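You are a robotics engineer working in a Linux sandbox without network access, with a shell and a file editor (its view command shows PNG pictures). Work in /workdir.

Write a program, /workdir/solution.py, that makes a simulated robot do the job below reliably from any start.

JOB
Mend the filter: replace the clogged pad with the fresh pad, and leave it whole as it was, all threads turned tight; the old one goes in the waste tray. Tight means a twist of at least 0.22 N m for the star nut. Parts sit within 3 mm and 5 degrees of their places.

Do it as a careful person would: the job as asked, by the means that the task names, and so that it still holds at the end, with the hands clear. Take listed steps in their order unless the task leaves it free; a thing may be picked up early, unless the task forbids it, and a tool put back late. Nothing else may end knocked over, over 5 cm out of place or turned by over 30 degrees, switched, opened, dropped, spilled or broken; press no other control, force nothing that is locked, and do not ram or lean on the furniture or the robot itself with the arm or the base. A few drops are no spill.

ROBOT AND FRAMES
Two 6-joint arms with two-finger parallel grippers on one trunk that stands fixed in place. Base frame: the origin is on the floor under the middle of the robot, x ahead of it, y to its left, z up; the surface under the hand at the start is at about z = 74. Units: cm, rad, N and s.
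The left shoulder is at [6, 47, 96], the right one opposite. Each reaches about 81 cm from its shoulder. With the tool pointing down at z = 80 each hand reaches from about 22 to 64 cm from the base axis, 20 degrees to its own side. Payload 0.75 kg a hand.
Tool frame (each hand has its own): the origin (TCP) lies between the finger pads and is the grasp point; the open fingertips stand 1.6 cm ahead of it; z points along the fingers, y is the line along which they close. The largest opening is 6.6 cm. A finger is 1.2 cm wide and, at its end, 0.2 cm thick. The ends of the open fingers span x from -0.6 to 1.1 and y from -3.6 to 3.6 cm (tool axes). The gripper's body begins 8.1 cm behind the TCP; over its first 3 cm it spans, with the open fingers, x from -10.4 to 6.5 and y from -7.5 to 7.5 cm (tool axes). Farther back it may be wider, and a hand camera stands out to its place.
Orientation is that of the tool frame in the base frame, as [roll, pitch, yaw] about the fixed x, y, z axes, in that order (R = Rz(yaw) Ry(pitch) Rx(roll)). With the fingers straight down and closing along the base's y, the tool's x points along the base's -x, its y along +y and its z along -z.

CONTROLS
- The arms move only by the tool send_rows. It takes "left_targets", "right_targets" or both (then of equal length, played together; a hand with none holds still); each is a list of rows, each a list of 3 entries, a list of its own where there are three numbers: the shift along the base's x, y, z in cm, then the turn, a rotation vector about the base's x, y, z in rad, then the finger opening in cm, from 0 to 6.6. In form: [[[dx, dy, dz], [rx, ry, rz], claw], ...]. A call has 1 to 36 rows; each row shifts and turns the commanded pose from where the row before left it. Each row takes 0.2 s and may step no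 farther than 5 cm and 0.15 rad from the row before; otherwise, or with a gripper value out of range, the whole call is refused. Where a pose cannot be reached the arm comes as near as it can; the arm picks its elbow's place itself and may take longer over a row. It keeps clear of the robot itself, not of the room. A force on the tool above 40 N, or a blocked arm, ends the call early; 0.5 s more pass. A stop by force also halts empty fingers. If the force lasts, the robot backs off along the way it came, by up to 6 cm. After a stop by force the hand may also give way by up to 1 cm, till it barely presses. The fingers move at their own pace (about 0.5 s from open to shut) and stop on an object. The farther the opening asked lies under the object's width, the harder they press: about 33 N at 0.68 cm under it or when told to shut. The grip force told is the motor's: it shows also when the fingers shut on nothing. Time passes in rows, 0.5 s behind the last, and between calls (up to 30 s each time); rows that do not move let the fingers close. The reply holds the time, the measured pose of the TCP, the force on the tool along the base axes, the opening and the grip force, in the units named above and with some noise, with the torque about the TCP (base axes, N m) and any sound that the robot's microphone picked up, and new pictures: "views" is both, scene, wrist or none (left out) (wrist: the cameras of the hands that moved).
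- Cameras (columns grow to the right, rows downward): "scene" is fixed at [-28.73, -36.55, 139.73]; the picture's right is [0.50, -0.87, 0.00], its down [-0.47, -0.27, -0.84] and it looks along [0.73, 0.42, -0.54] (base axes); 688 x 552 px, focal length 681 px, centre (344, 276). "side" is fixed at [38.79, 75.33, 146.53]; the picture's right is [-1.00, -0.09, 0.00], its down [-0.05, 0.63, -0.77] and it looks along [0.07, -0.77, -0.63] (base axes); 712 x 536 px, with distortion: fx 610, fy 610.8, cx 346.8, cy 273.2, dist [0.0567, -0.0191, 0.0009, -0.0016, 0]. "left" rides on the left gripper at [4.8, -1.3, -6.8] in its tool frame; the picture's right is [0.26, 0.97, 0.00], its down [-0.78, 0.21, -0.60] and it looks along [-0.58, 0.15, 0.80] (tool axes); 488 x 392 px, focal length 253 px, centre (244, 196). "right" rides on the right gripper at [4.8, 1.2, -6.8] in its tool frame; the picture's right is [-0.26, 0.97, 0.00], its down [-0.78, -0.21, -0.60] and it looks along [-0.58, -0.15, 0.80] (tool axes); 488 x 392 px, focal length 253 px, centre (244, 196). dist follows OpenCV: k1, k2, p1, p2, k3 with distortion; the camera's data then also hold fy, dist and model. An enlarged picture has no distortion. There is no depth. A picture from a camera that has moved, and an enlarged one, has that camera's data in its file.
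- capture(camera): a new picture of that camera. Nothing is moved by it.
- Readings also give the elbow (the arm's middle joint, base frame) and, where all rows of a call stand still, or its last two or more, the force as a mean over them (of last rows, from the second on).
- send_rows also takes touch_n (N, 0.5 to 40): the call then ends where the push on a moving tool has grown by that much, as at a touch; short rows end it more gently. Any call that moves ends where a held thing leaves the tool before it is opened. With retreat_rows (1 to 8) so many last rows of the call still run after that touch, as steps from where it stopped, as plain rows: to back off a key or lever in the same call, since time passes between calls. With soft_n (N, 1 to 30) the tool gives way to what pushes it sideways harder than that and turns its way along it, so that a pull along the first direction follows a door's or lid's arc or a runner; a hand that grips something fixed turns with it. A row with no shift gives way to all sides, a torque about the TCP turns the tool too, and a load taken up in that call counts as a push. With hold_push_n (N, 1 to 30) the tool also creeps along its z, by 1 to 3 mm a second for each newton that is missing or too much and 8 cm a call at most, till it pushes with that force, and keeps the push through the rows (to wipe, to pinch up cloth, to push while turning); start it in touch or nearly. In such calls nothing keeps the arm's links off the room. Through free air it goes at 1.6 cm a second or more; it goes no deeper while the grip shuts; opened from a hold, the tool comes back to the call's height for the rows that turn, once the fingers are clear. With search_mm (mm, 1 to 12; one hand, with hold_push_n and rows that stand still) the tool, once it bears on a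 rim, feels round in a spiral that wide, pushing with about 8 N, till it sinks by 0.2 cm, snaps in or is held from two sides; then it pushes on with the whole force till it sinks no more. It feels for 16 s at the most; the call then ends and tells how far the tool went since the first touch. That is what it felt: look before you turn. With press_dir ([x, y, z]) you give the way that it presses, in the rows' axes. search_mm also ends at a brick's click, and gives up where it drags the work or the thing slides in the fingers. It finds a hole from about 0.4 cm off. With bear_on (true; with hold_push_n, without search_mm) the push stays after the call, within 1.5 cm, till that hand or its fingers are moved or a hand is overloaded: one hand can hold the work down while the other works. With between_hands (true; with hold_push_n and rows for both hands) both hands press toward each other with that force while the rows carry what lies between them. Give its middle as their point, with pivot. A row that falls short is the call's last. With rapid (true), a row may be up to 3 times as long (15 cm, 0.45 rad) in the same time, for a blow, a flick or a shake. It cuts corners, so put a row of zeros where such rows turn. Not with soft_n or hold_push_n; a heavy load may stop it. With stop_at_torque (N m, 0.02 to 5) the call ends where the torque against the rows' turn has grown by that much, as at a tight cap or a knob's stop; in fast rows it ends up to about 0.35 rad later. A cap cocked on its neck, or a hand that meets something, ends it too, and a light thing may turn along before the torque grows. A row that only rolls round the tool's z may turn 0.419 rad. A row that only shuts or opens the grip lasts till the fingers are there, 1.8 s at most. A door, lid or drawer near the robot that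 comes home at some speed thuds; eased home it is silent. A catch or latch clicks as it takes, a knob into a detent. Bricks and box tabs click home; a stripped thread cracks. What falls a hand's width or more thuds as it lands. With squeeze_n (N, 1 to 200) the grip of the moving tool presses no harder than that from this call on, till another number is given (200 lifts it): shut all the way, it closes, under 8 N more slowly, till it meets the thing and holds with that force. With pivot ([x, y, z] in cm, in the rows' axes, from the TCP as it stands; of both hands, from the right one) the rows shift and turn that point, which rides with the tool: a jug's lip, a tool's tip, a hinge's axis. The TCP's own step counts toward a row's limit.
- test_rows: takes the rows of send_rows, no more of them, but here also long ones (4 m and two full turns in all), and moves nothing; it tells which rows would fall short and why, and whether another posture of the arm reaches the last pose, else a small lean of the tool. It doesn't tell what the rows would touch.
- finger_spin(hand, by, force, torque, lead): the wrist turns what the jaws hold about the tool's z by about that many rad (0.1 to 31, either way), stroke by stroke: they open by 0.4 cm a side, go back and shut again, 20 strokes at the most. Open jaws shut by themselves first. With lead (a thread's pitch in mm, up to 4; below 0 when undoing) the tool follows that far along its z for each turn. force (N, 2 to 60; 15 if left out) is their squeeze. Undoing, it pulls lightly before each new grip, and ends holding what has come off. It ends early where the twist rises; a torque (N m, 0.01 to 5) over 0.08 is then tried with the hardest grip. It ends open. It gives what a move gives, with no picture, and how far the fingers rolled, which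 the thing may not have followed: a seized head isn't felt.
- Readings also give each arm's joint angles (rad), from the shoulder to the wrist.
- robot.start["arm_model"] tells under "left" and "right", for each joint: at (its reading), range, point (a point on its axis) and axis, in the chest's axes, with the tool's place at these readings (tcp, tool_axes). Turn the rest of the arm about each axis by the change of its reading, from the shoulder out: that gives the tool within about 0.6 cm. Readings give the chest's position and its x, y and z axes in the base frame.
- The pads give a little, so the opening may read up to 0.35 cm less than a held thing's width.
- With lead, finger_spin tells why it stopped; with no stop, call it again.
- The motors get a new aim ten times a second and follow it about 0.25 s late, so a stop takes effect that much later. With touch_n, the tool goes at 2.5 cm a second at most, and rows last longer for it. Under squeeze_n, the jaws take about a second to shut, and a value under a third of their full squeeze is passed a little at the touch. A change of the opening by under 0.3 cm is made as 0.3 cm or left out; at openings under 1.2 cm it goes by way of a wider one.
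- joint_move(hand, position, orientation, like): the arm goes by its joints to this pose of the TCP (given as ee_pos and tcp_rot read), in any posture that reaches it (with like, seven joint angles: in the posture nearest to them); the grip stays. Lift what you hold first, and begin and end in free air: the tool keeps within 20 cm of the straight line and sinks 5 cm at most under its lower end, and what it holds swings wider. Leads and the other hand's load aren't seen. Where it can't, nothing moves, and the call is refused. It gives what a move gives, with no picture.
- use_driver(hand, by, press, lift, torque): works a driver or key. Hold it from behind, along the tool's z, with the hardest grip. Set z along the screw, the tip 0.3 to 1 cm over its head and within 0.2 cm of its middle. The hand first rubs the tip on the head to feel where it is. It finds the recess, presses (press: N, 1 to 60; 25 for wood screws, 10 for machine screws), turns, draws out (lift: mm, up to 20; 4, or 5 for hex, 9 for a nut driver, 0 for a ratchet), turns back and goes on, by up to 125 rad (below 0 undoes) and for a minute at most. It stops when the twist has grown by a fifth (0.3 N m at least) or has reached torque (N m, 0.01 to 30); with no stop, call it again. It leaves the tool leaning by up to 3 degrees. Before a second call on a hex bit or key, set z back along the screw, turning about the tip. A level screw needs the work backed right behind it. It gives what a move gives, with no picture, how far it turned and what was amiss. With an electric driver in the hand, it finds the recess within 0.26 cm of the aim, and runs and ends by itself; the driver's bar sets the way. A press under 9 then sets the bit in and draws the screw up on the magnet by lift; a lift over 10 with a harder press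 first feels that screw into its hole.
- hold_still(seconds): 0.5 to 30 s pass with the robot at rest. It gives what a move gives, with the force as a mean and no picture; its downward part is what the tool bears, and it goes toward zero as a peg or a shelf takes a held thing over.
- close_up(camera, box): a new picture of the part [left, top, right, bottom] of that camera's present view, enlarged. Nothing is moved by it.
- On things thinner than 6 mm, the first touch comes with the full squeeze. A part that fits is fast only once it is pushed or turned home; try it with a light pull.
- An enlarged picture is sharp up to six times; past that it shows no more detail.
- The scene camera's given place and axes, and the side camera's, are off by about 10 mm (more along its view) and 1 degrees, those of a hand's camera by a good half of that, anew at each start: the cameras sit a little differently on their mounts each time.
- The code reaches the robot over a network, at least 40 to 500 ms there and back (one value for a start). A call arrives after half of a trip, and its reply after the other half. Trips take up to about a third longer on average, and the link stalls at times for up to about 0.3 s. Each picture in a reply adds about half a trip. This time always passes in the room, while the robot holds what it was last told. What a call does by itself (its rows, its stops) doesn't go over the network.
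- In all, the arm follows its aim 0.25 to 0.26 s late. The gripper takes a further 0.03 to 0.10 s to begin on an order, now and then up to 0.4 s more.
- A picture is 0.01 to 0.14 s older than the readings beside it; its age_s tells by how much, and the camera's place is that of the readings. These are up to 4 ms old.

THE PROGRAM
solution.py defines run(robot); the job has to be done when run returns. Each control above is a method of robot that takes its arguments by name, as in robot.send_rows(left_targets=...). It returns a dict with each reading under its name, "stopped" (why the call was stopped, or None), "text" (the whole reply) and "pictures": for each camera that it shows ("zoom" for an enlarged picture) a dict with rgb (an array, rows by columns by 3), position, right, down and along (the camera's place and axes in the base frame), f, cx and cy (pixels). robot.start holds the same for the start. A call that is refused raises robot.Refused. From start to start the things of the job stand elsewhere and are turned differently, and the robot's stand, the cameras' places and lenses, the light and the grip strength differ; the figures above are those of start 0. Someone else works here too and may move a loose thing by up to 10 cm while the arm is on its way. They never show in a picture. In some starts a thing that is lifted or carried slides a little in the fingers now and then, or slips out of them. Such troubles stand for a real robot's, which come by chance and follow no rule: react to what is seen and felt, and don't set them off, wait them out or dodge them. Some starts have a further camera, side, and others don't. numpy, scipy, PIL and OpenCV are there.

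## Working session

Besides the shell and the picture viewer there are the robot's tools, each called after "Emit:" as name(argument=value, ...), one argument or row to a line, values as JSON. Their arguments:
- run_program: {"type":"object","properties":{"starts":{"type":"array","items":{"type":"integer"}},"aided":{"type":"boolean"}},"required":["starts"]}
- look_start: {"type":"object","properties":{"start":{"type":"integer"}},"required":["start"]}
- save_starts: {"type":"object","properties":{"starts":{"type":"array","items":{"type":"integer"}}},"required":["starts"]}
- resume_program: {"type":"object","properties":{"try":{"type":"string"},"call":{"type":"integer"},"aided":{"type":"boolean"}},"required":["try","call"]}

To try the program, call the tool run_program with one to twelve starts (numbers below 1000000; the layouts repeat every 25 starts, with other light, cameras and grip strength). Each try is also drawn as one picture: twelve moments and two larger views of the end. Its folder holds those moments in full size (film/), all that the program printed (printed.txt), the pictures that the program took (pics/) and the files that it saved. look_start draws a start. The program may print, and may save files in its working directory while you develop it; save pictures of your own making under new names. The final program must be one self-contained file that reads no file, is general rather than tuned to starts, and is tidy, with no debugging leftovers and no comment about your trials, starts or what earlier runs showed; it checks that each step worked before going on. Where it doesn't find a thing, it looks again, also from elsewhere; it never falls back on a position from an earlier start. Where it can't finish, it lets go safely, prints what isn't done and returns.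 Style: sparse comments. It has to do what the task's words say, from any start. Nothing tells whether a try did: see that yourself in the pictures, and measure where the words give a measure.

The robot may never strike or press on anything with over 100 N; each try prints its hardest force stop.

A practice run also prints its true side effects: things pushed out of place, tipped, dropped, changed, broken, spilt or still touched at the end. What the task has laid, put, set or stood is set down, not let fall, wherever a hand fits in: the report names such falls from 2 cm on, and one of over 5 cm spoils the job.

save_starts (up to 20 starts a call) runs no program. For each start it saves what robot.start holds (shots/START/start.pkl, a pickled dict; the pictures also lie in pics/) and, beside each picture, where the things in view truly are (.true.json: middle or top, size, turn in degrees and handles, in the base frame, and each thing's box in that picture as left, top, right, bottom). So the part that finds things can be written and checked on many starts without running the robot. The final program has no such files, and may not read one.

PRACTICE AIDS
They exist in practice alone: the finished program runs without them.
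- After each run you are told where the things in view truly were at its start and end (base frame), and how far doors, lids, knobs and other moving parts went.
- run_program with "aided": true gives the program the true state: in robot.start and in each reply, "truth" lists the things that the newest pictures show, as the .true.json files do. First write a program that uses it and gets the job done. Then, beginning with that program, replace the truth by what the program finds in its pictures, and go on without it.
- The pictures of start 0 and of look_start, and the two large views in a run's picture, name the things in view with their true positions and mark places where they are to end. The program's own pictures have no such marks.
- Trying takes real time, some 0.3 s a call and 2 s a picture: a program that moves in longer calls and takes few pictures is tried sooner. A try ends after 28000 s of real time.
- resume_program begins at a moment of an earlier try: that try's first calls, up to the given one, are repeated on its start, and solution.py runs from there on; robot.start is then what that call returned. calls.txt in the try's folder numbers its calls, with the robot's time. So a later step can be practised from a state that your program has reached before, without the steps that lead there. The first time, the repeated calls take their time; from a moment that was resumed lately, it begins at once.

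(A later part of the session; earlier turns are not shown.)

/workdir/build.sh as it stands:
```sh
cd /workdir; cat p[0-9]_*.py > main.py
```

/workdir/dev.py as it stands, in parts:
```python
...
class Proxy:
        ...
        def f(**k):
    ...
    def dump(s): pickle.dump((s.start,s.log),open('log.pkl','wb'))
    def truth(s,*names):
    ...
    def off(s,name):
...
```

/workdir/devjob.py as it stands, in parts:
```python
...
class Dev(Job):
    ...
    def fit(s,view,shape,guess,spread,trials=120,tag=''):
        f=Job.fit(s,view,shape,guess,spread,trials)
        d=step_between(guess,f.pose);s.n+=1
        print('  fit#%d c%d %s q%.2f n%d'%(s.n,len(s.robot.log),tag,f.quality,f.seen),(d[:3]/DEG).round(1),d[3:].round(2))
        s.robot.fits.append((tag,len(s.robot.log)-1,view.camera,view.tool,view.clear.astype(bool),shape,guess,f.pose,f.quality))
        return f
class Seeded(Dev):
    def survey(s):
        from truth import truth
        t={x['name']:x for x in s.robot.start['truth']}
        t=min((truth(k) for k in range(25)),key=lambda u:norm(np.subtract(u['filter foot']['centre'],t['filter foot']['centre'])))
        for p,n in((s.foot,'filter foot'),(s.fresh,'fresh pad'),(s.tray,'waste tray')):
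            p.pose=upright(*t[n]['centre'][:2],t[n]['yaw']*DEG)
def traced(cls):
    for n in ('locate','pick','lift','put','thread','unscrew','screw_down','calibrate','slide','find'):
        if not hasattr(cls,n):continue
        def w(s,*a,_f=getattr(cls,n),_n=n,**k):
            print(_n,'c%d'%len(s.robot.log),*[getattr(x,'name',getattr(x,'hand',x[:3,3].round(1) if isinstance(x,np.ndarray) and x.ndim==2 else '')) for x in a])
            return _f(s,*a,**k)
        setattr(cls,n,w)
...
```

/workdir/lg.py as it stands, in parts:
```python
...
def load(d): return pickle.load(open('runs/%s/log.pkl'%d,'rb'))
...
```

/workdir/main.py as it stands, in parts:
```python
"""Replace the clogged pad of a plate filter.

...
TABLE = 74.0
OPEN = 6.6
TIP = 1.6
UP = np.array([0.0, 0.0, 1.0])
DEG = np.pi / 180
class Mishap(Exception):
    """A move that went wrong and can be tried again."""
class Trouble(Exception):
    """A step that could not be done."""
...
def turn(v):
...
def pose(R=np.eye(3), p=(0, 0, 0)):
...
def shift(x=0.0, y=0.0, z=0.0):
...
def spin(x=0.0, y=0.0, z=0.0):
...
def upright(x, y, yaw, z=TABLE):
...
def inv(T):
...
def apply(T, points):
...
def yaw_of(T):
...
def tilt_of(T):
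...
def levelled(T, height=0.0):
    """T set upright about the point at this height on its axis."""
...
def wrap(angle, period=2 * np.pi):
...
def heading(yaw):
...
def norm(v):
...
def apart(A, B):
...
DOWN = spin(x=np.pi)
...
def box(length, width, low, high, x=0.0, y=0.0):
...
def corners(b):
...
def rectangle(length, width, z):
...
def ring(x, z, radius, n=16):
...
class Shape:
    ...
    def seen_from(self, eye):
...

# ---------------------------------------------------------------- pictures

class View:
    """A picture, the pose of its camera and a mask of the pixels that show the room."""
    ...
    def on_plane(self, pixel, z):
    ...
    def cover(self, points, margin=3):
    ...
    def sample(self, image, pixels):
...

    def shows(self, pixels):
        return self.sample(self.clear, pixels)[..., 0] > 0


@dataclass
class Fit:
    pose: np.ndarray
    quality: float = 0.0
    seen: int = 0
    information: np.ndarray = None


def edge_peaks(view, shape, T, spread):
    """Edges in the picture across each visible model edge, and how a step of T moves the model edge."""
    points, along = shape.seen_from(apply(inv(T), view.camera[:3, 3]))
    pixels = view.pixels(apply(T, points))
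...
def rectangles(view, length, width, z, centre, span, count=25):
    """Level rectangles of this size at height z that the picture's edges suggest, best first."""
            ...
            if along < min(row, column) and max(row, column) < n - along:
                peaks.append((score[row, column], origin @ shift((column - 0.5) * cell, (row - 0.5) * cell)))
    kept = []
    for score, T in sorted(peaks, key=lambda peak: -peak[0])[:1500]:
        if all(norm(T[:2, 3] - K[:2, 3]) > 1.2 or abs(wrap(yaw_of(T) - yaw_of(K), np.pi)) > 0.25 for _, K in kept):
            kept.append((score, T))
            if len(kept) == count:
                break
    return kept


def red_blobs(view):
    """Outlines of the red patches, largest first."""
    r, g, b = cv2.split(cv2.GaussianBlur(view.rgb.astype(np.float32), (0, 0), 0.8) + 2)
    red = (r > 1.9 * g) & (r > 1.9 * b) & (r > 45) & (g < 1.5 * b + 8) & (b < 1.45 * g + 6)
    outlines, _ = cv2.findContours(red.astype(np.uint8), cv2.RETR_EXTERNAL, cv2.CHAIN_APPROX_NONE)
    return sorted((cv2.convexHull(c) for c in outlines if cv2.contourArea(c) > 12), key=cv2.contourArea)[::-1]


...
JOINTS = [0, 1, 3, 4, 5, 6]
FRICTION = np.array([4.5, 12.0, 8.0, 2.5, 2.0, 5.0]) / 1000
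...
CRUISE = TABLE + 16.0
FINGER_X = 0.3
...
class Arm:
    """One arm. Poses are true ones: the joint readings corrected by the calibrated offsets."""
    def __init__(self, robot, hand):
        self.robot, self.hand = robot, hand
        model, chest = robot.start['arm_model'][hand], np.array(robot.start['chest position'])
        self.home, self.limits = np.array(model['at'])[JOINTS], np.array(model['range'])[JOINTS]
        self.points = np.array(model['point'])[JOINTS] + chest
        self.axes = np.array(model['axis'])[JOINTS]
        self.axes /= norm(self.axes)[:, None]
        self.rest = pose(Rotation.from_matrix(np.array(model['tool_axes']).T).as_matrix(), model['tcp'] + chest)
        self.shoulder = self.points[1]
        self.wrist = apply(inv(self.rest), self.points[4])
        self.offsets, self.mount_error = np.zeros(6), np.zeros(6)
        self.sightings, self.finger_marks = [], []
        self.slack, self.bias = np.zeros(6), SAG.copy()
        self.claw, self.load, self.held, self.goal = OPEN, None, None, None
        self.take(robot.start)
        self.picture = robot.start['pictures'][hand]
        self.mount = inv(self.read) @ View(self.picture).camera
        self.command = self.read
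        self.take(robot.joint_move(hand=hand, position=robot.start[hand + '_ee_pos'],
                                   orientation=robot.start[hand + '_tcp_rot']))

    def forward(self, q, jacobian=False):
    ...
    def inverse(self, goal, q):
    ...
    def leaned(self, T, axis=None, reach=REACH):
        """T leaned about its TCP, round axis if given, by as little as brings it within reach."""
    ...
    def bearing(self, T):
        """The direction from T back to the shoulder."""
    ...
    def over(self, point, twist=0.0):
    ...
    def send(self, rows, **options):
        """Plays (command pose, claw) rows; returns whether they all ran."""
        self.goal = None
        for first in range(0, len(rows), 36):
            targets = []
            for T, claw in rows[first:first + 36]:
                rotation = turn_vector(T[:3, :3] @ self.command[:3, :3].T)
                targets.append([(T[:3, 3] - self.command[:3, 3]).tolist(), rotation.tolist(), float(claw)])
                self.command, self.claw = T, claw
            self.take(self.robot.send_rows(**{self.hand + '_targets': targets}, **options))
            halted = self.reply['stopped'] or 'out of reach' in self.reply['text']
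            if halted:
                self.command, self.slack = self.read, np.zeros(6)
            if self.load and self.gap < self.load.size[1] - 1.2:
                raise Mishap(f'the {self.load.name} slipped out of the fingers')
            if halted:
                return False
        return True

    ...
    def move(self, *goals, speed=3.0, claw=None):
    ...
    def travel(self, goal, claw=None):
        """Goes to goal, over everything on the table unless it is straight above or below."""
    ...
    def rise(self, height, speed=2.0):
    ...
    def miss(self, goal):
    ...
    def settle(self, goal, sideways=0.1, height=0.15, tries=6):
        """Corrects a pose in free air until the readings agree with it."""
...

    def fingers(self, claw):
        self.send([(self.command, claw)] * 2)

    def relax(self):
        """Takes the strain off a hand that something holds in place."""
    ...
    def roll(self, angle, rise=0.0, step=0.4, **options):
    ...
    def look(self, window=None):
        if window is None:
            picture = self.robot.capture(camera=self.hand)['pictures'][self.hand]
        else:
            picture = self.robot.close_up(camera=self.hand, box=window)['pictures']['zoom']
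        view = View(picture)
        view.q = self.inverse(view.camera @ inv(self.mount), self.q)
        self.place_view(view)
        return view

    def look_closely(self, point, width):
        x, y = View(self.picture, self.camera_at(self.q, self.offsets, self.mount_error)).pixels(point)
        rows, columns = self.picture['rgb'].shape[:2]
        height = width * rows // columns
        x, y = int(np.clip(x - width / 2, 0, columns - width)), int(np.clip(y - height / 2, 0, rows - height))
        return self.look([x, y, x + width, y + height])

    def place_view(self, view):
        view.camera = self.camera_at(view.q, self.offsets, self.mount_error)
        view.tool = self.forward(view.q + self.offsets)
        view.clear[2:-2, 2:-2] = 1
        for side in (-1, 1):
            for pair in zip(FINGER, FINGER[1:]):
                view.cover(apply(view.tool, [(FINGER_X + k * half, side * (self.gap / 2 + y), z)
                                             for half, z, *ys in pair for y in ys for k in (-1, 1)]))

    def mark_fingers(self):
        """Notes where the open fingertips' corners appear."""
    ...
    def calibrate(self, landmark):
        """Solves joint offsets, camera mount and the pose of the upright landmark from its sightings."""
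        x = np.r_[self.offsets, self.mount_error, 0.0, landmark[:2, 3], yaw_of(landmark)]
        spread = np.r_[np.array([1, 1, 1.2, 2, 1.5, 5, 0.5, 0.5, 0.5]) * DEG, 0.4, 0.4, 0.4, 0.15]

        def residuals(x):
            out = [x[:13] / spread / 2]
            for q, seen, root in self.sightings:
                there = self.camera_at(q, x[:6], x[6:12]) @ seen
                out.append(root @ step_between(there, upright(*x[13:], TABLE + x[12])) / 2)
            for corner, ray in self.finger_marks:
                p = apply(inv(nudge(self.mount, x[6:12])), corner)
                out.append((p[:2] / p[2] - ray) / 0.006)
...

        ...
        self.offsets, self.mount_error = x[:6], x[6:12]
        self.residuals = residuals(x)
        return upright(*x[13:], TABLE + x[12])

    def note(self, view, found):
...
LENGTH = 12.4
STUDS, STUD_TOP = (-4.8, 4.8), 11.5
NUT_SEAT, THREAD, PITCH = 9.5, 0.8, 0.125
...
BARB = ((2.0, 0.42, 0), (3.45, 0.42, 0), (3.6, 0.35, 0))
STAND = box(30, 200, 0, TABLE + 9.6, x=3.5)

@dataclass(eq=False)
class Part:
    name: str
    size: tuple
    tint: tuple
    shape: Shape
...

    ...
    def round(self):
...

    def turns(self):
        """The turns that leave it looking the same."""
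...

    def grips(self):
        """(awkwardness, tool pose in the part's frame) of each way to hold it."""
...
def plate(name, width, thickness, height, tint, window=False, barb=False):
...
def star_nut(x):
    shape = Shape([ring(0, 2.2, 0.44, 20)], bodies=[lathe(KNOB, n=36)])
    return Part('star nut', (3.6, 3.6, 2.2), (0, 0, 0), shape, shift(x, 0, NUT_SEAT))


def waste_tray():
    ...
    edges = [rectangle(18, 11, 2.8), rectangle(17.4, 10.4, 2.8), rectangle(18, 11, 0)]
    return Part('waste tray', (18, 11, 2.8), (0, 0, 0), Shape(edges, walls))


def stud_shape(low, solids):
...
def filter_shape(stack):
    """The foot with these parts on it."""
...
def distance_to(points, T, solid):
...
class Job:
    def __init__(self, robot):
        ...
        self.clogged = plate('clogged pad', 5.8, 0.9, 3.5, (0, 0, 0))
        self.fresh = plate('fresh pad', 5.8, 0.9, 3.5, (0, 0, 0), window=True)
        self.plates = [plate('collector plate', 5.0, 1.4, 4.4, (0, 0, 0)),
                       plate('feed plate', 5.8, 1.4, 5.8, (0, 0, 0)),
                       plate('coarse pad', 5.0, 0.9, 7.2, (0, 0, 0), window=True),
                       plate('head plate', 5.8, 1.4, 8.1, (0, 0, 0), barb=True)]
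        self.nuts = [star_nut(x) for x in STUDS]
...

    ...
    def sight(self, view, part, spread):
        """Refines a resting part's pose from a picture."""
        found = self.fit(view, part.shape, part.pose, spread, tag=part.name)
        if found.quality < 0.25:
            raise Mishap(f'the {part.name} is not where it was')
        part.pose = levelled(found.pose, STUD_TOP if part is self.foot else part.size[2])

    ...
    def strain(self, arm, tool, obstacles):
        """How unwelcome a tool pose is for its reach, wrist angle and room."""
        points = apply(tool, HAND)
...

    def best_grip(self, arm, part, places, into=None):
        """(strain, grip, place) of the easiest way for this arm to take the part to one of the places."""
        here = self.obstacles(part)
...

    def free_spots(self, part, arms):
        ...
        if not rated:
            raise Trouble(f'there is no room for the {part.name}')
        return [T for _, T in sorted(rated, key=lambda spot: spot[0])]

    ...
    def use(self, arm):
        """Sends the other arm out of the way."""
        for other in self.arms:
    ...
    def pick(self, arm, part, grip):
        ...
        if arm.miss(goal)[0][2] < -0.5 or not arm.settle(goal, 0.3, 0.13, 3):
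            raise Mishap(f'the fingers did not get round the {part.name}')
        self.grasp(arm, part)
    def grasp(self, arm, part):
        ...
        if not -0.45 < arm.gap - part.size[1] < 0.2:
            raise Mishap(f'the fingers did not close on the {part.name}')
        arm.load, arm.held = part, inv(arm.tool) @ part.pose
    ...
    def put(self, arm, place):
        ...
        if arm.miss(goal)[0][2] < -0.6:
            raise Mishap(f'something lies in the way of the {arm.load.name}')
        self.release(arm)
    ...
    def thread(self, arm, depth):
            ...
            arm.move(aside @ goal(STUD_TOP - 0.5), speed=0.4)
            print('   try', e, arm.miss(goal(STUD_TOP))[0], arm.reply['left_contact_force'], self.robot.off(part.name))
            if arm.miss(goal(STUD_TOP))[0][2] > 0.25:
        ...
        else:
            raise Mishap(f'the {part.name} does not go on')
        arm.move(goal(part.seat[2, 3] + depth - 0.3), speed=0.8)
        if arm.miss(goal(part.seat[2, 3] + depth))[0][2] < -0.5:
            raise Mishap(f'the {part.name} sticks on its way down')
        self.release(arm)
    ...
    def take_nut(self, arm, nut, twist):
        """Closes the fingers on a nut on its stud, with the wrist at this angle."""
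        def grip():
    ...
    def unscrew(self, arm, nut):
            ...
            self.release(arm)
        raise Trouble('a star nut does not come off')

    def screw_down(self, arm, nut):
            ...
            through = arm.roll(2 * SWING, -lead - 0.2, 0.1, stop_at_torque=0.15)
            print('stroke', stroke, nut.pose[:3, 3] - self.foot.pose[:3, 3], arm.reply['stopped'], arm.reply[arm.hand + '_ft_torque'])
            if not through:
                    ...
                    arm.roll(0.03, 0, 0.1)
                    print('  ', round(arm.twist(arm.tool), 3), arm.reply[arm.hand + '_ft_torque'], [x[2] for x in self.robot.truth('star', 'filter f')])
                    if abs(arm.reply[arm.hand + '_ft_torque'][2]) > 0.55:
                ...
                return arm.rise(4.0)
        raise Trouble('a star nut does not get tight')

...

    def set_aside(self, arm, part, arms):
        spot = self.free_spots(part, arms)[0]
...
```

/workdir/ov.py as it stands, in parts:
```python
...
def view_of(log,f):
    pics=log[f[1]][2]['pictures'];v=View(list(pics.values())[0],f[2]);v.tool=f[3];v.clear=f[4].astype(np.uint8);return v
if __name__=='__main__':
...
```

```bash
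cd /workdir && python3 - <<'E'
s=open('p2_vis.py').read()
s=s.replace('''    def shows(self, pixels):
        return self.sample(self.clear, pixels)[..., 0] > 0
''','''    def shows(self, pixels):
        return self.sample(self.clear, pixels)[..., 0] > 0

    def tint(self, points):
        """Brightness, red over green and blue over green at these points, against the picture's white."""
        pixels = self.pixels(points)
        if self.shows(pixels).sum() < 3:
            return np.full(3, np.inf)
        greys = self.log[::4, ::4].reshape(-1, 3)
        greys = greys[np.ptp(greys, axis=1) < max(0.28, np.percentile(np.ptp(greys, axis=1), 40))]
        greys = greys[np.argsort(greys.sum(1))]
        white = np.median(greys[len(greys) * 11 // 20:len(greys) * 9 // 10], 0)
        r, g, b = np.median(self.sample(self.log, pixels)[self.shows(pixels)], 0) - white
        return np.array([(r + g + b) / 3, r - g, b - g])
''')
s=s.replace("    return kept\n","    return [T for _, T in kept]\n")
a=s.index('def red_blobs')
s=s[:a]+'''def red_spots(view, z, width):
    """Middles, at height z, of the red patches that are about this wide there."""
    r, g, b = cv2.split(cv2.GaussianBlur(view.rgb.astype(np.float32), (0, 0), 0.8) + 2)
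    red = (r > 1.7 * g) & (r > 1.7 * b) & (r > 45) & (g < 1.5 * b + 8) & (b < 1.3 * g + 6)
    spots = []
    for outline in cv2.findContours(red.astype(np.uint8), cv2.RETR_EXTERNAL, cv2.CHAIN_APPROX_NONE)[0]:
        middle, radius = cv2.minEnclosingCircle(outline)
        point = view.on_plane(np.array(middle), z)
        if 0.65 < 2 * radius * apply(inv(view.camera), point)[2] / view.f / width < 1.6:
            spots.append(point)
    return spots

'''
open('p2_vis.py','w').write(s)

s=open('p4_parts.py').read()
s=s.replace('''    def turns(self):''','''    def matches(self, view, T):
        """Whether the picture has the part's colour at T."""
        if self.round:
            points = ring(0, self.size[2], 1.0)[:, :3]
        else:
            points = np.array([(x, y, 1) for x in (-0.46, -0.34, 0.34, 0.46) for y in (-0.3, -0.17, 0.17, 0.3)]) * self.size
        tint, (low, high, *colour) = view.tint(apply(T, points)), self.tint
        return low < tint[0] < high and norm(tint[1:] - colour) < 0.12 + 0.5 * norm(colour)

    def turns(self):''')
s=s.replace("(3.6, 3.6, 2.2), (0, 0, 0)","(3.6, 3.6, 2.2), RED").replace("(18, 11, 2.8), (0, 0, 0)","(18, 11, 2.8), GREY")
s=s.replace("STAND = box(",'''STEEL, GREY, BLACK = (-1.1, 1.0, 0, 0), (-0.9, -0.05, -0.03, 0.03), (-2.0, -0.6, -0.02, 0.02)
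RED, GREEN, BLUE = (-1.6, 0, 0.8, -0.05), (-1.3, 0, -0.55, -0.37), (-1.3, 0, -0.38, 0.5)
YELLOW, PURPLE = (-1.1, 0.1, 0.15, -0.95), (-1.5, -0.2, 0.33, 0.2)
STAND = box(''')
s=s.replace('''class Part:
''','''class Part:
    """Its tint is the least and most brightness, red over green and blue over green."""
''')
open('p4_parts.py','w').write(s)

s=open('p3_arm.py').read()
a=s.index('    def look_closely');b=s.index('    def place_view')
s=s[:a]+s[b:]
s=s.replace('''        self.picture = robot.start['pictures'][hand]
        self.mount = inv(self.read) @ View(self.picture).camera
''','''        self.mount = inv(self.read) @ View(robot.start['pictures'][hand]).camera
''')
s=s.replace('''        view.q = self.inverse(view.camera @ inv(self.mount), self.q)
        self.place_view(view)
        return view

    def place_view(self, view):
''','''        view.q = self.inverse(view.camera @ inv(self.mount), self.q)
''')
s=s.replace('''        view.clear[2:-2, 2:-2] = 1
''','')
s=s.replace('''for y in ys for k in (-1, 1)]))
''','''for y in ys for k in (-1, 1)]))
        return view
''')
s=s.replace("        self.sightings, self.finger_marks = [], []\n","        self.sightings, self.finger_marks, self.calibrated = [], [], False\n")
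s=s.replace("        self.residuals = residuals(x)\n        return upright(*x[13:], TABLE + x[12])","        misfits = norm(residuals(x)[13:13 + 6 * len(self.sightings)].reshape(-1, 6))\n        return upright(*x[13:], TABLE + x[12]), misfits")
s=s.replace('''            if self.load and self.gap < self.load.size[1] - 1.2:''','''            if self.load and not self.holds(self.load):''')
s=s.replace('''    def fingers(self, claw):''','''    def holds(self, part):
        return self.claw == 0 and self.gap > part.size[1] - 0.8

    def fingers(self, claw):''')
open('p3_arm.py','w').write(s)
E
cat > p5_job.py <<'E'

# ---------------------------------------------------------------- the job

HAND = np.array([(x, y, -8.1) for x in np.linspace(-10.4, 6.5, 7) for y in np.linspace(-7.5, 7.5, 6)]
                + [(x, y, -5.9) for x in (4, 5.7) for y in (-2, 0, 2)]
                + [(FINGER_X + k * (0.5 + 0.3 * t), side * (3.55 + 0.47 * t), TIP - t)
                   for t in (0, 1.5, 3, 4.5, 6) for k in (-1, 1) for side in (-1, 1)])
EASY_REACH = 58.5
SWING = 2.7
LEAD = PITCH * SWING / np.pi
NUT_CLAW = 5.2
GOOD_FIT, FAIR_FIT = 0.58, 0.45


class Job:
    def __init__(self, robot):
        self.robot = robot
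        self.arms = [Arm(robot, 'left'), Arm(robot, 'right')]
        self.clogged = plate('clogged pad', 5.8, 0.9, 3.5, PURPLE)
        self.fresh = plate('fresh pad', 5.8, 0.9, 3.5, GREEN, window=True)
        plates = [plate('collector plate', 5.0, 1.4, 4.4, BLACK),
                  plate('feed plate', 5.8, 1.4, 5.8, BLUE),
                  plate('coarse pad', 5.0, 0.9, 7.2, YELLOW, window=True),
                  plate('head plate', 5.8, 1.4, 8.1, STEEL, barb=True)]
        self.nuts = [star_nut(x) for x in STUDS]
        self.wanted = [self.fresh, *plates, *self.nuts]
        self.foot, self.tray = Part('filter', (20, 12, 1.0), STEEL, None), waste_tray()
        self.things = [self.foot, self.tray, self.clogged, *self.wanted]
        self.restack([self.clogged, *plates, *self.nuts])
        self.main, self.slid = None, None
        self.lost, self.astray, self.tight, self.discarded = [self.foot, self.fresh, self.tray], [], [], False

    def restack(self, stack):
        self.stack = stack
        self.foot.shape = filter_shape(stack)

    # -- seeing

    def fit(self, view, shape, guess, spread, trials=120, tag=''):
        return fit(view, shape, guess, spread, trials)

    def rest(self, part, T):
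        part.pose = levelled(T, STUD_TOP if part is self.foot else part.size[2]) if tilt_of(T) < 3 * DEG else T

    def sight(self, view, part, spread):
        """Refines a resting part's pose from a picture."""
        found = self.fit(view, part.shape, part.pose, spread, tag=part.name)
        if found.quality < FAIR_FIT or not part.matches(view, found.pose) and part is not self.foot:
            self.lost.append(part)
            raise Mishap(f'the {part.name} is not where it was')
        self.rest(part, found.pose)

    def sight_load(self, arm, view):
        part, found = arm.load, Fit(None)
        for spread, trials in (((1.5, 3, 1.5, 0.25, 0.1, 0.2), 120), ((3, 15, 3, 1.2, 0.15, 0.6), 600)):
            spread = (spread[1], spread[1], 15, spread[3], spread[3], spread[5]) if part.round else spread
            found = max(found, self.fit(view, part.shape, view.tool @ arm.held, spread, trials, 'held ' + part.name),
                        key=lambda f: f.quality)
            if found.quality > GOOD_FIT:
                break
        if found.quality < FAIR_FIT - 0.1:
            raise Mishap(f'the {part.name} does not sit in the fingers as it should')
        arm.held = inv(view.tool) @ found.pose
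        view.cover(apply(found.pose, corners(part.solid)))

    def look_at(self, arm, point, height, twist=0.0):
        depth = height + 6.8
        aside = 0.5 * depth * -np.sign(arm.mount[1, 3]) if arm.load else 0
        goal = arm.over(point + UP * height, twist) @ shift((0.25 if arm.load else 0.36) * depth - 4.8, aside)
        arm.travel(arm.leaned(goal, reach=EASY_REACH), claw=0 if arm.load else OPEN)
        view = arm.look()
        if arm.load:
            self.sight_load(arm, view)
        return view

    def guesses(self, view, part, centre, span):
        """Poses at which a picture may show the part, the likeliest first."""
        height = part.size[2]
        if part.round:
            others = [nut.pose for nut in self.nuts if nut is not part and nut not in self.stack + self.lost]
            found = [upright(x, y, 0) for x, y, _ in red_spots(view, TABLE + 1.6, 3.6)]
            found = [T for T in found if all(apart(T, other) > 2.5 for other in others)]
        else:
            found = [shift(z=-height) @ T for T in rectangles(view, *part.size[:2], TABLE + height, centre, span)]
            found = [T for T in found if part.matches(view, T)]
        if part is self.foot:
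            spots = red_spots(view, TABLE + NUT_SEAT + 1.6, 3.6)
            found[:0] = [upright(*(a + b)[:2] / 2, np.arctan2(*(a - b)[1::-1]))
                         for k, a in enumerate(spots) for b in spots[:k] if 8.3 < norm(a - b) < 11]
        return [T for T in found if 12 < T[0, 3] < 70 and abs(T[1, 3]) < 65]

    def spot(self, arm, part, place):
        """Looks for a part on and around a place; returns whether it is there."""
        self.use(arm)
        view = self.look_at(arm, apply(place, (0, 0, 6 if part is self.foot else 0)), 17)
        spread = (1.5, 1.5, 15 if part.round else 3, 0.5, 0.5, 0.3) if arm.calibrated else (3, 3, 5, 0.8, 0.8, 1)
        best = Fit(None)
        for guess in self.guesses(view, part, place[:2, 3], 52)[:6] + [place]:
            found = self.fit(view, part.shape, guess, spread, 200, 'spot ' + part.name)
            whole = len(part.shape.seen_from(apply(inv(found.pose), view.camera[:3, 3]))[0])
            if found.quality > best.quality and found.seen > 0.45 * whole and part.matches(view, found.pose):
                best = found
            if best.quality > GOOD_FIT + 0.05:
                break
        if best.quality < FAIR_FIT + 0.05:
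            return False
        before = place if part.pose is None else part.pose
        self.rest(part, min((best.pose @ R for R in part.turns()), key=lambda T: abs(wrap(yaw_of(T) - yaw_of(before)))))
        if not arm.calibrated and part is not self.tray and not part.round:
            self.calibrate(arm, part)
        return True

    def likely_places(self, part):
        if part.pose is not None:
            yield upright(*part.pose[:2, 3], yaw_of(part.pose))
        yield from self.guesses(View(self.robot.capture(camera='scene')['pictures']['scene']), part, (42, 0), 110)[:2]
        for y in sorted((-52, -36, -20, -6, 6, 20, 36, 52), key=lambda y: abs(y - (-12 if part.pose is None else part.pose[1, 3]))):
            arm = self.nearest(shift(y=y))
            self.use(arm)
            above = upright(38, y + 3 * np.sign(y), np.sign(y) * np.pi / 2, TABLE + 32) @ DOWN
            arm.travel(arm.leaned(above, reach=EASY_REACH), claw=OPEN)
            yield from self.guesses(arm.look(), part, (42, y), 80)[:2]

    def find(self, part):
        for place in self.likely_places(part):
            if self.spot(self.nearest(place), part, place):
                return
        raise Trouble(f'the {part.name} is nowhere to be seen')

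    def locate(self, arm, part):
        """Takes a fresh look at a part, with the arm that is to handle it."""
        if part in self.stack and part not in self.astray:
            self.locate(arm, self.foot)
            part.pose = self.foot.pose @ part.seat
        elif not self.spot(arm, part, part.pose):
            self.lost.append(part)
            raise Mishap(f'the {part.name} is not where it was')

    def calibrate(self, arm, part):
        arm.sightings, arm.finger_marks = [], []
        top = STUD_TOP if part is self.foot else part.size[2]
        for twist, height in ((0, 15), (1.5, 16), (-1.5, 16), (-0.6, 9), (0.7, 9), (2.6, 10)):
            view = self.look_at(arm, apply(part.pose, (0, 0, top - 2)), height + 2, twist)
            spread = (2, 2, 3, 0.8, 0.8, 0.6) if len(arm.sightings) < 3 else (1, 1, 1, 0.4, 0.4, 0.3)
            found = self.fit(view, part.shape, part.pose, spread, 400, 'cal')
            if not arm.finger_marks:
                arm.mark_fingers()
            if found.quality > FAIR_FIT:
                arm.note(view, found)
                part.pose, misfits = arm.calibrate(part.pose)
        print('   cal', arm.offsets / DEG, arm.mount_error, misfits, len(arm.finger_marks))
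        if len(arm.sightings) < 4 or np.sum(misfits < 4) < 4:
            arm.offsets, arm.mount_error = np.zeros(6), np.zeros(6)
            self.lost.append(part)
            raise Mishap(f'the views of the {part.name} disagree')
        arm.calibrated = True

    def sight_studs(self):
        """Measures the studs from where the hand holds a plate over them, and checks the topmost plate."""
        arm = self.main
        self.use(arm)
        tool = min((self.foot.pose @ R @ shift(1.5, 0, STUD_TOP + 3.5) @ DOWN for R in self.foot.turns()),
                   key=lambda T: abs(arm.twist(T)))
        arm.travel(arm.leaned(tool, reach=EASY_REACH + 1), claw=OPEN)
        view = arm.look()
        self.sight(view, self.foot, (0.5, 0.5, 2, 0.4, 0.4, 0.2))
        plates = [part for part in self.stack if not part.round]
        if len(plates) == len(self.stack):
            studs = stud_shape(NUT_SEAT, self.foot.shape.solids)
            self.rest(self.foot, self.fit(view, studs, self.foot.pose, (0.2, 0.2, 0.7, 0.1, 0.1, 0.08), tag='studs').pose)
        for part in plates[-1:]:
            part.pose = self.foot.pose @ part.seat
            self.sight(view, part, (1, 1, 1, 0.15, 0.15, 0.3))
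            if abs(part.pose[2, 3] - self.foot.pose[2, 3] - part.seat[2, 3]) > 0.4:
                self.lost.append(part)
                raise Mishap(f'the {part.name} is not down on its seat')

    # -- planning

    def nearest(self, T):
        return min(self.arms, key=lambda arm: norm(arm.shoulder - T[:3, 3]))

    def nut_stretch(self, arm):
        return max(arm.stretch(self.foot.pose @ nut.seat @ shift(z=4.5) @ DOWN) for nut in self.nuts)

    def obstacles(self, *ignored):
        found = [(np.eye(4), STAND)]
        if not any(thing is self.foot or thing in self.stack for thing in ignored):
            found.append((self.foot.pose, box(LENGTH + 1, 5.8, 0, 12.0)))
        return found + [(thing.pose, thing.solid) for thing in self.things
                        if thing not in self.stack and thing not in ignored]

    def strain(self, arm, tool, obstacles):
        """How unwelcome a tool pose is for its reach, wrist angle and room."""
        points = apply(tool, HAND)
        room = min(distance_to(points, T, solid) for T, solid in obstacles)
        return (2 * max(arm.stretch(tool) - EASY_REACH, 0) ** 2 + 4 * max(2.0 - room, 0) ** 2
                + 0.2 * abs(arm.twist(tool)) + 100 * (abs(arm.twist(tool)) > SWING))

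    def best_grip(self, arm, part, places=(), into=None):
        """(strain, grip, place) of the easiest way for this arm to take the part to one of the places."""
        here, there = self.obstacles(part), self.obstacles(*[into] + [part] * (part not in self.stack))
        options = []
        for awkward, grip in part.grips():
            first = awkward + self.strain(arm, part.pose @ grip, here)
            options += [(first + self.strain(arm, T @ grip, there), grip, T) for T in places] or [(first, grip, None)]
        return min(options, key=lambda option: option[0])

    def free_spot(self, part, arms):
        """(strain, place) of the handiest place on the bare table that all these arms reach."""
        obstacles = self.obstacles(*[part] * (part not in self.stack))
        outline = np.vstack([rectangle(part.size[0], part.size[1] + 2, 0)[::2, :3], (0, 0, 0)])
        spots = []
        for x, y in np.mgrid[26:53:2, -56:57:2].reshape(2, -1).T:
            stretch = {arm: arm.stretch(shift(x, y, TABLE + 2) @ DOWN) for arm in self.arms}
            if max(stretch[arm] for arm in arms) > EASY_REACH + 12:
                continue
            cost = 0.1 * apart(shift(x, y), self.foot.pose)
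            cost += 0.3 * sum(max(s - 55 if arm in arms else 70 - s, 0) for arm, s in stretch.items())
            for angle in (0,) if part.round or len(arms) == 1 else np.arange(6) * np.pi / 6:
                T = upright(x, y, arms[0].bearing(shift(x, y)) + angle)
                room = min(distance_to(apply(T, outline), P, solid) for P, solid in obstacles)
                if room > 1.5:
                    spots.append((cost + max(4 - room, 0), T))
        if not spots:
            raise Trouble(f'there is no room for the {part.name}')
        rated = []
        for cost, T in sorted(spots, key=lambda spot: spot[0])[:150]:
            strain = sum(min(awkward + self.strain(arm, T @ grip, obstacles) for awkward, grip in part.grips())
                         for arm in arms)
            rated.append((cost + strain, strain, T))
        return min(rated, key=lambda spot: spot[0])[1:]

    # -- handling

    def use(self, arm):
        """Sends the other arm out of the way."""
        for other in self.arms:
            rest = other.over((28, 0.9 * other.shoulder[1], CRUISE + 8))
            if other is not arm and apart(other.tool, rest) > 3:
                other.travel(rest)

    def reach_round(self, arm, part, grip, depth):
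        """Lowers the open fingers round a part, after a last look from depth above."""
        arm.travel(arm.leaned(shift(z=depth) @ part.pose @ grip), claw=NUT_CLAW if part.round else OPEN)
        self.sight(arm.look(), part, (0.7, 0.7, 15 if part.round else 1.5, 0.25, 0.25, 0.15))
        if part.round:
            grip = inv(part.pose) @ upright(*part.pose[:2, 3], yaw_of(arm.tool), part.pose[2, 3] + grip[2, 3]) @ DOWN
        goal = arm.leaned(part.pose @ grip)
        arm.settle(shift(z=depth) @ goal, 0.15, 0.4, 4)
        arm.move(goal, speed=0.8)
        if arm.miss(goal)[0][2] < -0.6:
            raise Mishap(f'the fingers did not get round the {part.name}')
        arm.settle(goal, 0.35, 0.18, 2)

    def grasp(self, arm, part):
        arm.fingers(0)
        if not -0.5 < arm.gap - part.size[1] < 0.2:
            raise Mishap(f'the fingers did not close on the {part.name}')
        arm.load, arm.held = part, inv(arm.tool) @ part.pose
        arm.relax()

    def lift(self, arm):
        part = arm.load
        if part in self.stack:
            arm.rise(self.foot.pose[2, 3] + STUD_TOP + 1.5 - part.pose[2, 3], 1.0)
            self.restack([other for other in self.stack if other is not part])
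        else:
            under = STAND[1, 0] + 2.5 - apply(part.pose, corners(part.solid))[:, 0].min()
            if under > 0:
                arm.move(shift(z=0.8) @ arm.tool, shift(under, 0, 0.8) @ arm.tool, speed=1.0)
            arm.rise(2.0, 1.0)
        self.astray = [other for other in self.astray if other is not part]
        self.sight_load(arm, arm.look())

    def pick(self, arm, part, places, into=None):
        """Picks a part up in the way that suits one of the places, and returns that place."""
        self.locate(arm, part)
        _, grip, place = self.best_grip(arm, part, places, into)
        self.reach_round(arm, part, grip, part.size[2] + 0.4)
        self.grasp(arm, part)
        self.lift(arm)
        return place

    def release(self, arm):
        part, arm.load = arm.load, None
        part.pose = levelled(arm.tool @ arm.held)
        arm.relax()
        arm.fingers(NUT_CLAW if part.round else OPEN)

    def put(self, arm, place):
        def goal():
            T = arm.leaned(place @ inv(arm.held))
            return shift(z=place[2, 3] - apply(T @ arm.held, corners(arm.load.solid))[:, 2].min()) @ T

        arm.travel(shift(z=4.0) @ goal())
        self.sight_load(arm, arm.look())
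        arm.settle(shift(z=4.0) @ goal(), 0.3, 0.5, 3)
        arm.move(shift(z=-0.3) @ goal(), speed=0.8)
        if arm.miss(goal())[0][2] < -0.7:
            raise Mishap(f'something lies in the way of the {arm.load.name}')
        self.release(arm)
        arm.rise(4.0)

    def set_aside(self, arm, part, arms):
        _, spot = self.free_spot(part, arms)
        self.put(arm, self.pick(arm, part, [spot @ R for R in part.turns()]))

    def arm_for(self, part, places, into, arms):
        """The one of these arms that takes the part to the places; None if the part first had to change sides."""
        direct, arm = min(((self.best_grip(arm, part, places, into)[0], arm) for arm in arms), key=lambda o: o[0])
        if direct < 4:
            return arm
        fetch, holder = min(((self.best_grip(arm, part)[0], arm) for arm in self.arms), key=lambda o: o[0])
        if direct < fetch + self.free_spot(part, self.arms)[0] + 4 or arms == [holder]:
            return arm
        self.set_aside(holder, part, self.arms)

    def thread(self, arm):
        """Slides the load down over its stud or studs."""
        part = arm.load

        def goal(height):
            places = [self.foot.pose @ shift(part.seat[0, 3], 0, height) @ R @ inv(arm.held) for R in part.turns()]
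            return min(places, key=lambda T: abs(arm.twist(T)) + 2 * max(arm.stretch(T) - EASY_REACH, 0)) if first else \
                min(places, key=lambda T: abs(wrap(yaw_of(T) - yaw_of(arm.tool))))

        first = True
        arm.travel(goal(STUD_TOP + 1.2))
        first = False
        for k, (dx, dy) in enumerate(((0, 0), (0, 0), (0, 0), (0.15, 0), (-0.15, 0), (0, 0.15), (0, -0.15), (0, 0))):
            if k % 2 == 0:
                self.sight_load(arm, arm.look())
            aside = shift(dx, dy)
            arm.move(aside @ goal(STUD_TOP + 0.3), speed=0.4)
            arm.settle(aside @ goal(STUD_TOP + 0.3), 0.08, 0.25, 5)
            e = arm.miss(goal(STUD_TOP))[0]
            arm.move(aside @ goal(STUD_TOP - 0.6), speed=0.4)
            print('   try', e, arm.miss(goal(STUD_TOP))[0], arm.reply[arm.hand + '_contact_force'], self.robot.off(part.name))
            if arm.miss(goal(STUD_TOP))[0][2] > 0.28:
                break
            arm.move(goal(STUD_TOP + 0.8))
        else:
            raise Mishap(f'the {part.name} does not go on')
        self.restack(self.stack + [part])
        seat = part.seat[2, 3] + (THREAD if part.round else 0)
        arm.move(goal(seat - 0.3), speed=0.8)
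        print('   seat', arm.miss(goal(seat))[0], arm.reply[arm.hand + '_contact_force'], self.robot.off(part.name))
        if arm.miss(goal(seat))[0][2] < -0.6:
            raise Mishap(f'the {part.name} sticks on its way down')
        self.release(arm)

    def slide_filter(self, way):
        """Draws the whole filter along the table by its stack of plates."""
        arm = self.main
        self.locate(arm, self.foot)
        grip = min((R @ shift(z=6.1) @ DOWN @ shift(-FINGER_X, 0, -TIP) for R in self.foot.turns()),
                   key=lambda G: abs(arm.twist(self.foot.pose @ G)))
        self.reach_round(arm, self.foot, grip, 4.2)
        arm.fingers(0)
        if arm.gap < 5.3:
            raise Mishap('the fingers did not close on the filter')
        held, bias = inv(arm.tool) @ self.foot.pose, arm.bias
        goal = shift(*way) @ arm.tool
        arm.move(goal, speed=0.4)
        arm.settle(goal, 0.5, 0.6, 3)
        arm.bias, self.foot.pose = bias, levelled(arm.tool @ held)
        arm.relax()
        arm.fingers(OPEN)
        arm.rise(7.0)

    # -- nuts

    def go_to_nut(self, nut, twist):
        arm = self.main
        self.locate(arm, nut)
        self.reach_round(arm, nut, inv(nut.pose) @ arm.over(apply(nut.pose, (0, 0, 2.5)), twist), 2.8)

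    def regrip(self, nut, twist):
        """Closes the fingers on a nut on its stud, with the wrist at this angle."""
        arm = self.main
        arm.roll(twist - arm.twist(arm.tool))
        self.sight(arm.look(), nut, (0.5, 0.5, 15, 0.2, 0.2, 0.15))
        arm.settle(arm.over(apply(nut.pose, (0, 0, 2.5)), twist), 0.16, 0.35, 4)
        self.grasp(arm, nut)

    def unscrew(self, nut):
        arm = self.main
        self.go_to_nut(nut, SWING)
        for stroke in range(1, 20):
            self.regrip(nut, SWING)
            arm.roll(-2 * SWING, LEAD)
            nut.pose = levelled(arm.tool @ arm.held)
            if stroke * LEAD >= THREAD:
                before = arm.tool
                arm.rise(0.6)
                if arm.tool[2, 3] > before[2, 3] + 0.3:
                    return self.lift(arm)
            self.release(arm)
        raise Trouble('a star nut does not come off')

    def screw_down(self, nut):
        arm = self.main
        for stroke in range(1, 20):
            self.regrip(nut, -SWING)
            through = arm.roll(2 * SWING, -LEAD - 0.3, 0.4 if stroke < 6 else 0.1, stop_at_torque=0.2)
            print('   stroke', stroke, '%.2f' % (nut.pose[2, 3] - self.foot.pose[2, 3]), arm.reply['stopped'], '%.2f' % arm.twist(arm.tool), arm.reply[arm.hand + '_ft_torque'][2], self.robot.off('star nut'))
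            if not through:
                for _ in range(8):
                    arm.roll(0.03, 0, 0.1)
                    print('     ', round(arm.twist(arm.tool), 3), arm.reply[arm.hand + '_ft_torque'][2], [x[2] for x in self.robot.truth('star', 'filter f')])
                    if abs(arm.reply[arm.hand + '_ft_torque'][2]) > 0.55:
                        break
            self.release(arm)
            if not through:
                self.tight.append(nut)
                return arm.rise(4.0)
        raise Trouble('a star nut does not get tight')

    # -- steps

    def take_off(self, part):
        if part.round:
            self.unscrew(part)
            self.put(self.main, self.main.over(self.free_spot(part, [self.main])[1][:3, 3]) @ DOWN @ spin(z=yaw_of(self.main.held @ DOWN) * -1))
        elif part is self.clogged:
            self.discard()
        else:
            self.set_aside(self.main, part, [self.main])

    def discard(self):
        def beds():
            return [self.tray.pose @ shift(z=0.4) @ R for R in self.tray.turns()]

        pad = self.clogged
        if pad in self.stack:
            pad.pose = self.foot.pose @ pad.seat
        arm = self.arm_for(pad, beds(), self.tray, [self.main] if pad in self.stack else self.arms)
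        if arm:
            bed = self.pick(arm, pad, beds(), self.tray)
            self.locate(arm, self.tray)
            self.put(arm, min(beds(), key=lambda T: abs(wrap(yaw_of(T) - yaw_of(bed)))))
            self.locate(arm, self.tray)
            self.locate(arm, pad)
            inside = np.abs(apply(inv(self.tray.pose) @ pad.pose, corners(pad.solid)))
            self.discarded = bool((inside < (9, 5.5, 2.6)).all())

    def put_on(self, part):
        places = [self.foot.pose @ part.seat @ R for R in part.turns()]
        if self.arm_for(part, places, self.foot, [self.main]):
            self.sight_studs()
            self.pick(self.main, part, places, self.foot)
            self.thread(self.main)
            if part.round:
                self.screw_down(part)
            else:
                self.main.rise(self.foot.pose[2, 3] + STUD_TOP + 3.5 - self.main.tool[2, 3])

    def step(self):
        """Does the next thing that the job needs; returns False when nothing is left."""
        if self.lost:
            self.find(self.lost[0])
            self.lost.pop(0)
        elif self.main is None:
            self.main = min(self.arms, key=self.nut_stretch)
            self.locate(self.main, self.foot)
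        elif self.slid is None:
            excess = self.nut_stretch(self.main) - EASY_REACH
            way = heading(self.main.bearing(self.foot.pose)) * (excess + 0.3) * (excess > 0.6)
            if way.any():
                self.slide_filter(way)
            self.slid = way
        elif self.stack != self.wanted[:len(self.stack)]:
            self.take_off(self.stack[-1])
        elif not self.discarded:
            self.discard()
        elif len(self.stack) < len(self.wanted):
            self.put_on(self.wanted[len(self.stack)])
        elif norm(self.slid) > 1.5:
            self.slide_filter(-self.slid)
            self.slid = np.zeros(2)
        else:
            self.use(None)
            return False
        return True

    def recover(self):
        for arm in self.arms:
            part = arm.load
            if part and arm.holds(part) and part not in self.stack:
                arm.rise(2.0)
                spot = self.free_spot(part, [arm])[1]
                self.put(arm, min((spot @ R for R in part.turns()), key=lambda T: abs(arm.twist(T @ inv(arm.held)))))
            elif part:
                self.release(arm)
                if part not in self.stack:
                    self.lost.append(part)
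            elif arm.claw == 0:
                arm.fingers(min(max(arm.gap + 1.7, NUT_CLAW), OPEN))
            if arm.tool[2, 3] < CRUISE - 1:
                arm.rise(CRUISE - arm.tool[2, 3])
        self.lost = list(dict.fromkeys(self.lost))

    def work(self):
        upset = False
        for _ in range(8):
            try:
                if upset:
                    self.recover()
                while self.step():
                    pass
                return
            except Mishap as mishap:
                print(f'Trying again: {mishap}.')
                self.mishap()
                upset = True
E
python3 - <<'E'
s=open('/workdir/p5_job.py').read()
s=s.replace("""            self.put(self.main, self.main.over(self.free_spot(part, [self.main])[1][:3, 3]) @ DOWN @ spin(z=yaw_of(self.main.held @ DOWN) * -1))
""","""            self.put_aside(self.main)
""")
s=s.replace("""                spot = self.free_spot(part, [arm])[1]
                self.put(arm, min((spot @ R for R in part.turns()), key=lambda T: abs(arm.twist(T @ inv(arm.held)))))
""","""                self.put_aside(arm)
""")
s=s.replace("""    def set_aside(self""","""    def put_aside(self, arm):
        _, spot = self.free_spot(arm.load, [arm])
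        self.put(arm, min((spot @ R for R in arm.load.turns()), key=lambda T: abs(arm.twist(T @ inv(arm.held)))))

    def set_aside(self""")
open('/workdir/p5_job.py','w').write(s)
s=open('/workdir/devjob.py').read()
a=s.index('class Seeded');b=s.index('def traced')
s=s[:a]+'''    def mishap(s):
        print('   !! c%d'%len(s.robot.log),[r['stopped'] for n,k,r in s.robot.log if n=='send_rows'][-1],[l for n,k,r in s.robot.log[-3:] for l in r['text'].split('\\n') if 'ound' in l or 'reach' in l])
        for x in s.robot.capture(camera='scene').get('truth',[]):
            if 'centre' in x and 'leaf' not in x['name']:print('      ',x['name'],x['centre'],x['yaw'],x['tilt'])
        s.robot.dump()
'''+s[b:]
s=s.replace("'slide','find'","'slide_filter','find','sight_studs','recover','discard'").replace("'locate',","")
s=s.replace("view.clear.astype(bool)","np.packbits(view.clear)").replace("len(s.robot.log)-1,view.camera","max(i for i,l in enumerate(s.robot.log) if l[0]=='capture' and l[1]['camera']!='scene'),view.camera")
open('/workdir/devjob.py','w').write(s)
s=open('/workdir/ov.py').read()
s=s.replace("f[4].astype(np.uint8)","np.unpackbits(f[4]).reshape(v.clear.shape)")
open('/workdir/ov.py','w').write(s)
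E
cd /workdir; sed -i 's/Seeded/Dev/' solution.py; sh build.sh; python3 -c "import devjob"; python3 -m pyflakes main.py 2>&1 | head; df -h . | tail -1; du -sh runs/013_start3
```

```text
python3.13: No module named pyflakes
/dev/vda        252G  1.9G   80G   3% /
73M	runs/013_start3
```

```bash
cd /workdir && cat > mock.py <<'E'
import sys,pickle,io,contextlib,traceback,time
import main
from main import *
from truth import truth
from multiprocessing import Pool
np.set_printoptions(precision=1,suppress=True,linewidth=200)
class Mock:
    Refused=ValueError
    def __init__(s,k):
        s.start=pickle.load(open(f'shots/{k}/start.pkl','rb'));s.rep=dict(s.start,stopped=None,text='');s.C={};s.width=5.8;s.t=0;s.calls=0;s.n=0;s.pics=0;s.warn=[]
    def joint_move(s,hand,position,orientation):
        s.C[hand]=pose(Rotation.from_euler('xyz',orientation).as_matrix(),position);return s.rep
    def send_rows(s,**k):
        h='left' if 'left_targets' in k else 'right';a=s.job.arms[h=='right'];q=a.q;s.calls+=1
        assert 1<=len(k[h+'_targets'])<=36
        for dp,dr,c in k[h+'_targets']:
            roll=norm(np.cross(dr,s.C[h][:3,2]))<1e-3
            assert norm(dp)<=5 and norm(dr)<=(.419 if roll else .15),(dp,dr)
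            C=s.C[h];s.C[h]=pose(turn(dr)@C[:3,:3],C[:3,3]+dp);q=a.inverse(s.C[h],q);s.t+=.2
            if (q<a.limits[:,0]).any() or (q>a.limits[:,1]).any():s.warn.append('limit %s %s'%(h,q))
            if a.stretch(s.C[h])>60.6:s.warn.append('stretch %.1f'%a.stretch(s.C[h]))
        s.t+=.7;q=q-a.bias-FRICTION*a.slack;T=a.forward(q);j=np.zeros(7);j[JOINTS]=q
        s.rep=dict(s.rep,**{h+'_ee_pos':T[:3,3],h+'_tcp_rot':Rotation.from_matrix(T[:3,:3]).as_euler('xyz'),h+'_joint angles':j,h+'_finger_gap':c or s.width-.1,'stopped':None})
        if 'stop_at_torque' in k:
            s.n+=1
            if s.n%3==0:s.rep['stopped']='torque'
        s.rep[h+'_ft_torque']=[0,0,.5 if 'stop_at_torque' in k and s.rep['stopped'] else .1]
        return s.rep
    def capture(s,camera):
        s.pics+=1;p=dict(s.start['pictures'][camera])
        if camera!='scene':
            a=s.job.arms[camera=='right'];T=a.read@a.mount;p.update(position=T[:3,3],right=T[:3,0],down=T[:3,1],along=T[:3,2])
        return {'pictures':{camera:p}}
    def off(s,n):return ''
    def truth(s,*n):return []
Part.matches=lambda *a:True
Arm.mark_fingers=lambda s:None
class MJ(Job):
    def fit(s,view,shape,guess,spread,trials=120,tag=''):return Fit(guess,.7,999,np.eye(6)*1e4)
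    def guesses(s,view,part,c,span):
        if part.pose is not None:return []
        t=s.t[{'filter':'filter foot'}.get(part.name,part.name)];return [upright(*t['centre'][:2],t['yaw']*DEG)]
    def grasp(s,arm,part):s.robot.width=part.size[1];Job.grasp(s,arm,part)
    def slide_filter(s,way):s.robot.width=5.8;s.out.append('slide%s'%way);Job.slide_filter(s,way)
    def best_grip(s,arm,part,*a):r=Job.best_grip(s,arm,part,*a);s.last=r[0];return r
    def pick(s,arm,part,places,into=None):
        r=Job.pick(s,arm,part,places,into);s.out.append('%s:%s%s%s'%(arm.hand[0],part.name[:3],'>%d,%d'%tuple(r[:2,3]) if into is None else '>'+into.name[0],'!%.0f'%s.last if s.last>3 else ''));return r
    def mishap(s):raise
def one(k):
    cv2.setNumThreads(1);r=Mock(k);t0=time.time()
    with contextlib.redirect_stdout(io.StringIO()):
        j=MJ(r);r.job=j;j.t=truth(k);j.out=[]
        if 'waste tray' not in j.t:j.t['waste tray']=dict(centre=[55,-28],yaw=-90)
        try:j.work()
        except Exception:j.out.append(traceback.format_exc()[-700:])
    return '%d t%d c%d p%d %.0fs '%(k,r.t,r.calls,r.pics,time.time()-t0)+' '.join(o for o in j.out if '>f' not in o or '!' in o)+(' WARN %d %s'%(len(r.warn),r.warn[0]) if r.warn else '')
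if __name__=='__main__':
    for r in Pool(2).imap(one,[int(a) for a in sys.argv[1:]] or range(25)):print(r,flush=True)
E
timeout 500 python3 mock.py 3 14
```

```text
3 t634 c323 p109 7s l:hea>40,42 l:coa>32,14 l:fee>46,54 l:col>30,28 l:clo>w!312 r:clo>w line 1140, in put_on
    self.pick(self.main, part, places, self.foot)
    ~~~~~~~~~^^^^^^^^^^^^^^^^^^^^^^^^^^^^^^^^^^^^
  File "/workdir/mock.py", line 47, in pick
    r=Job.pick(s,arm,part,places,into);s.out.append('%s:%s%s%s'%(arm.hand[0],part.name[:3],'>%d,%d'%tuple(r[:2,3]) if into is None else '>'+into.name[0],'!%.0f'%s.last if s.last>3 else ''));return r
  File "/workdir/main.py", line 964, in pick
    self.reach_round(arm, part, grip, part.size[2] + 0.4)
    ~~~~~~~~~~~~~~~~^^^^^^^^^^^^^^^^^^^^^^^^^^^^^^^^^^^^^
  File "/workdir/main.py", line 937, in reach_round
    raise Mishap(f'the fingers did not get round the {part.name}')
main.Mishap: the fingers did not get round the star nut
 WARN 21 limit left [ 0.7  1.3  0.3 -0.   0.1 -0.1]
14 t596 c307 p98 5s slide[-1.8 -2.7] r:hea>34,-36 r:coa>38,-48 r:fee>52,-56 r:col>52,-46 r:clo>w line 1140, in put_on
    self.pick(self.main, part, places, self.foot)
    ~~~~~~~~~^^^^^^^^^^^^^^^^^^^^^^^^^^^^^^^^^^^^
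  File "/workdir/mock.py", line 47, in pick
    r=Job.pick(s,arm,part,places,into);s.out.append('%s:%s%s%s'%(arm.hand[0],part.name[:3],'>%d,%d'%tuple(r[:2,3]) if into is None else '>'+into.name[0],'!%.0f'%s.last if s.last>3 else ''));return r
  File "/workdir/main.py", line 964, in pick
    self.reach_round(arm, part, grip, part.size[2] + 0.4)
    ~~~~~~~~~~~~~~~~^^^^^^^^^^^^^^^^^^^^^^^^^^^^^^^^^^^^^
  File "/workdir/main.py", line 937, in reach_round
    raise Mishap(f'the fingers did not get round the {part.name}')
main.Mishap: the fingers did not get round the star nut
```

```bash
cd /workdir && python3 - <<'E'
s=open('p5_job.py').read()
a=s.index("        direct, arm = min(((self.best_grip(arm, part, places, into)");b=s.index("    def thread(")
s=s[:a]+'''        holders = [self.main] if part in self.stack else self.arms
        strains = {arm: self.best_grip(arm, part, places, into)[0] for arm in arms if arm in holders}
        arm = min(strains, key=strains.get)
        if strains[arm] < 4:
            return arm
        holder = min(holders, key=lambda other: self.best_grip(other, part)[0])
        if arms == [holder] or strains[arm] < self.best_grip(holder, part)[0] + self.free_spot(part, self.arms)[0] + 4:
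            return arm
        self.set_aside(holder, part, self.arms)

'''+s[b:]
s=s.replace("self.arm_for(pad, beds(), self.tray, [self.main] if pad in self.stack else self.arms)","self.arm_for(pad, beds(), self.tray, self.arms)")
open('p5_job.py','w').write(s)
s=open('mock.py').read()
s=s.replace("    def mishap(s)","    def put_aside(s,arm):p=arm.load;Job.put_aside(s,arm);s.out.append('n%s'%p.pose[:3,3].round())\n    def mishap(s)")
open('mock.py','w').write(s)
E
sh build.sh; timeout 500 python3 mock.py 3 | head -3
```

```text
3 t627 c320 p106 8s n[52. 34. 74.] n[38. 32. 74.] l:hea>40,42 l:coa>32,14 l:fee>46,54 l:col>30,28 l:clo>34,0 r:clo>w line 1142, in put_on
    self.pick(self.main, part, places, self.foot)
    ~~~~~~~~~^^^^^^^^^^^^^^^^^^^^^^^^^^^^^^^^^^^^
```

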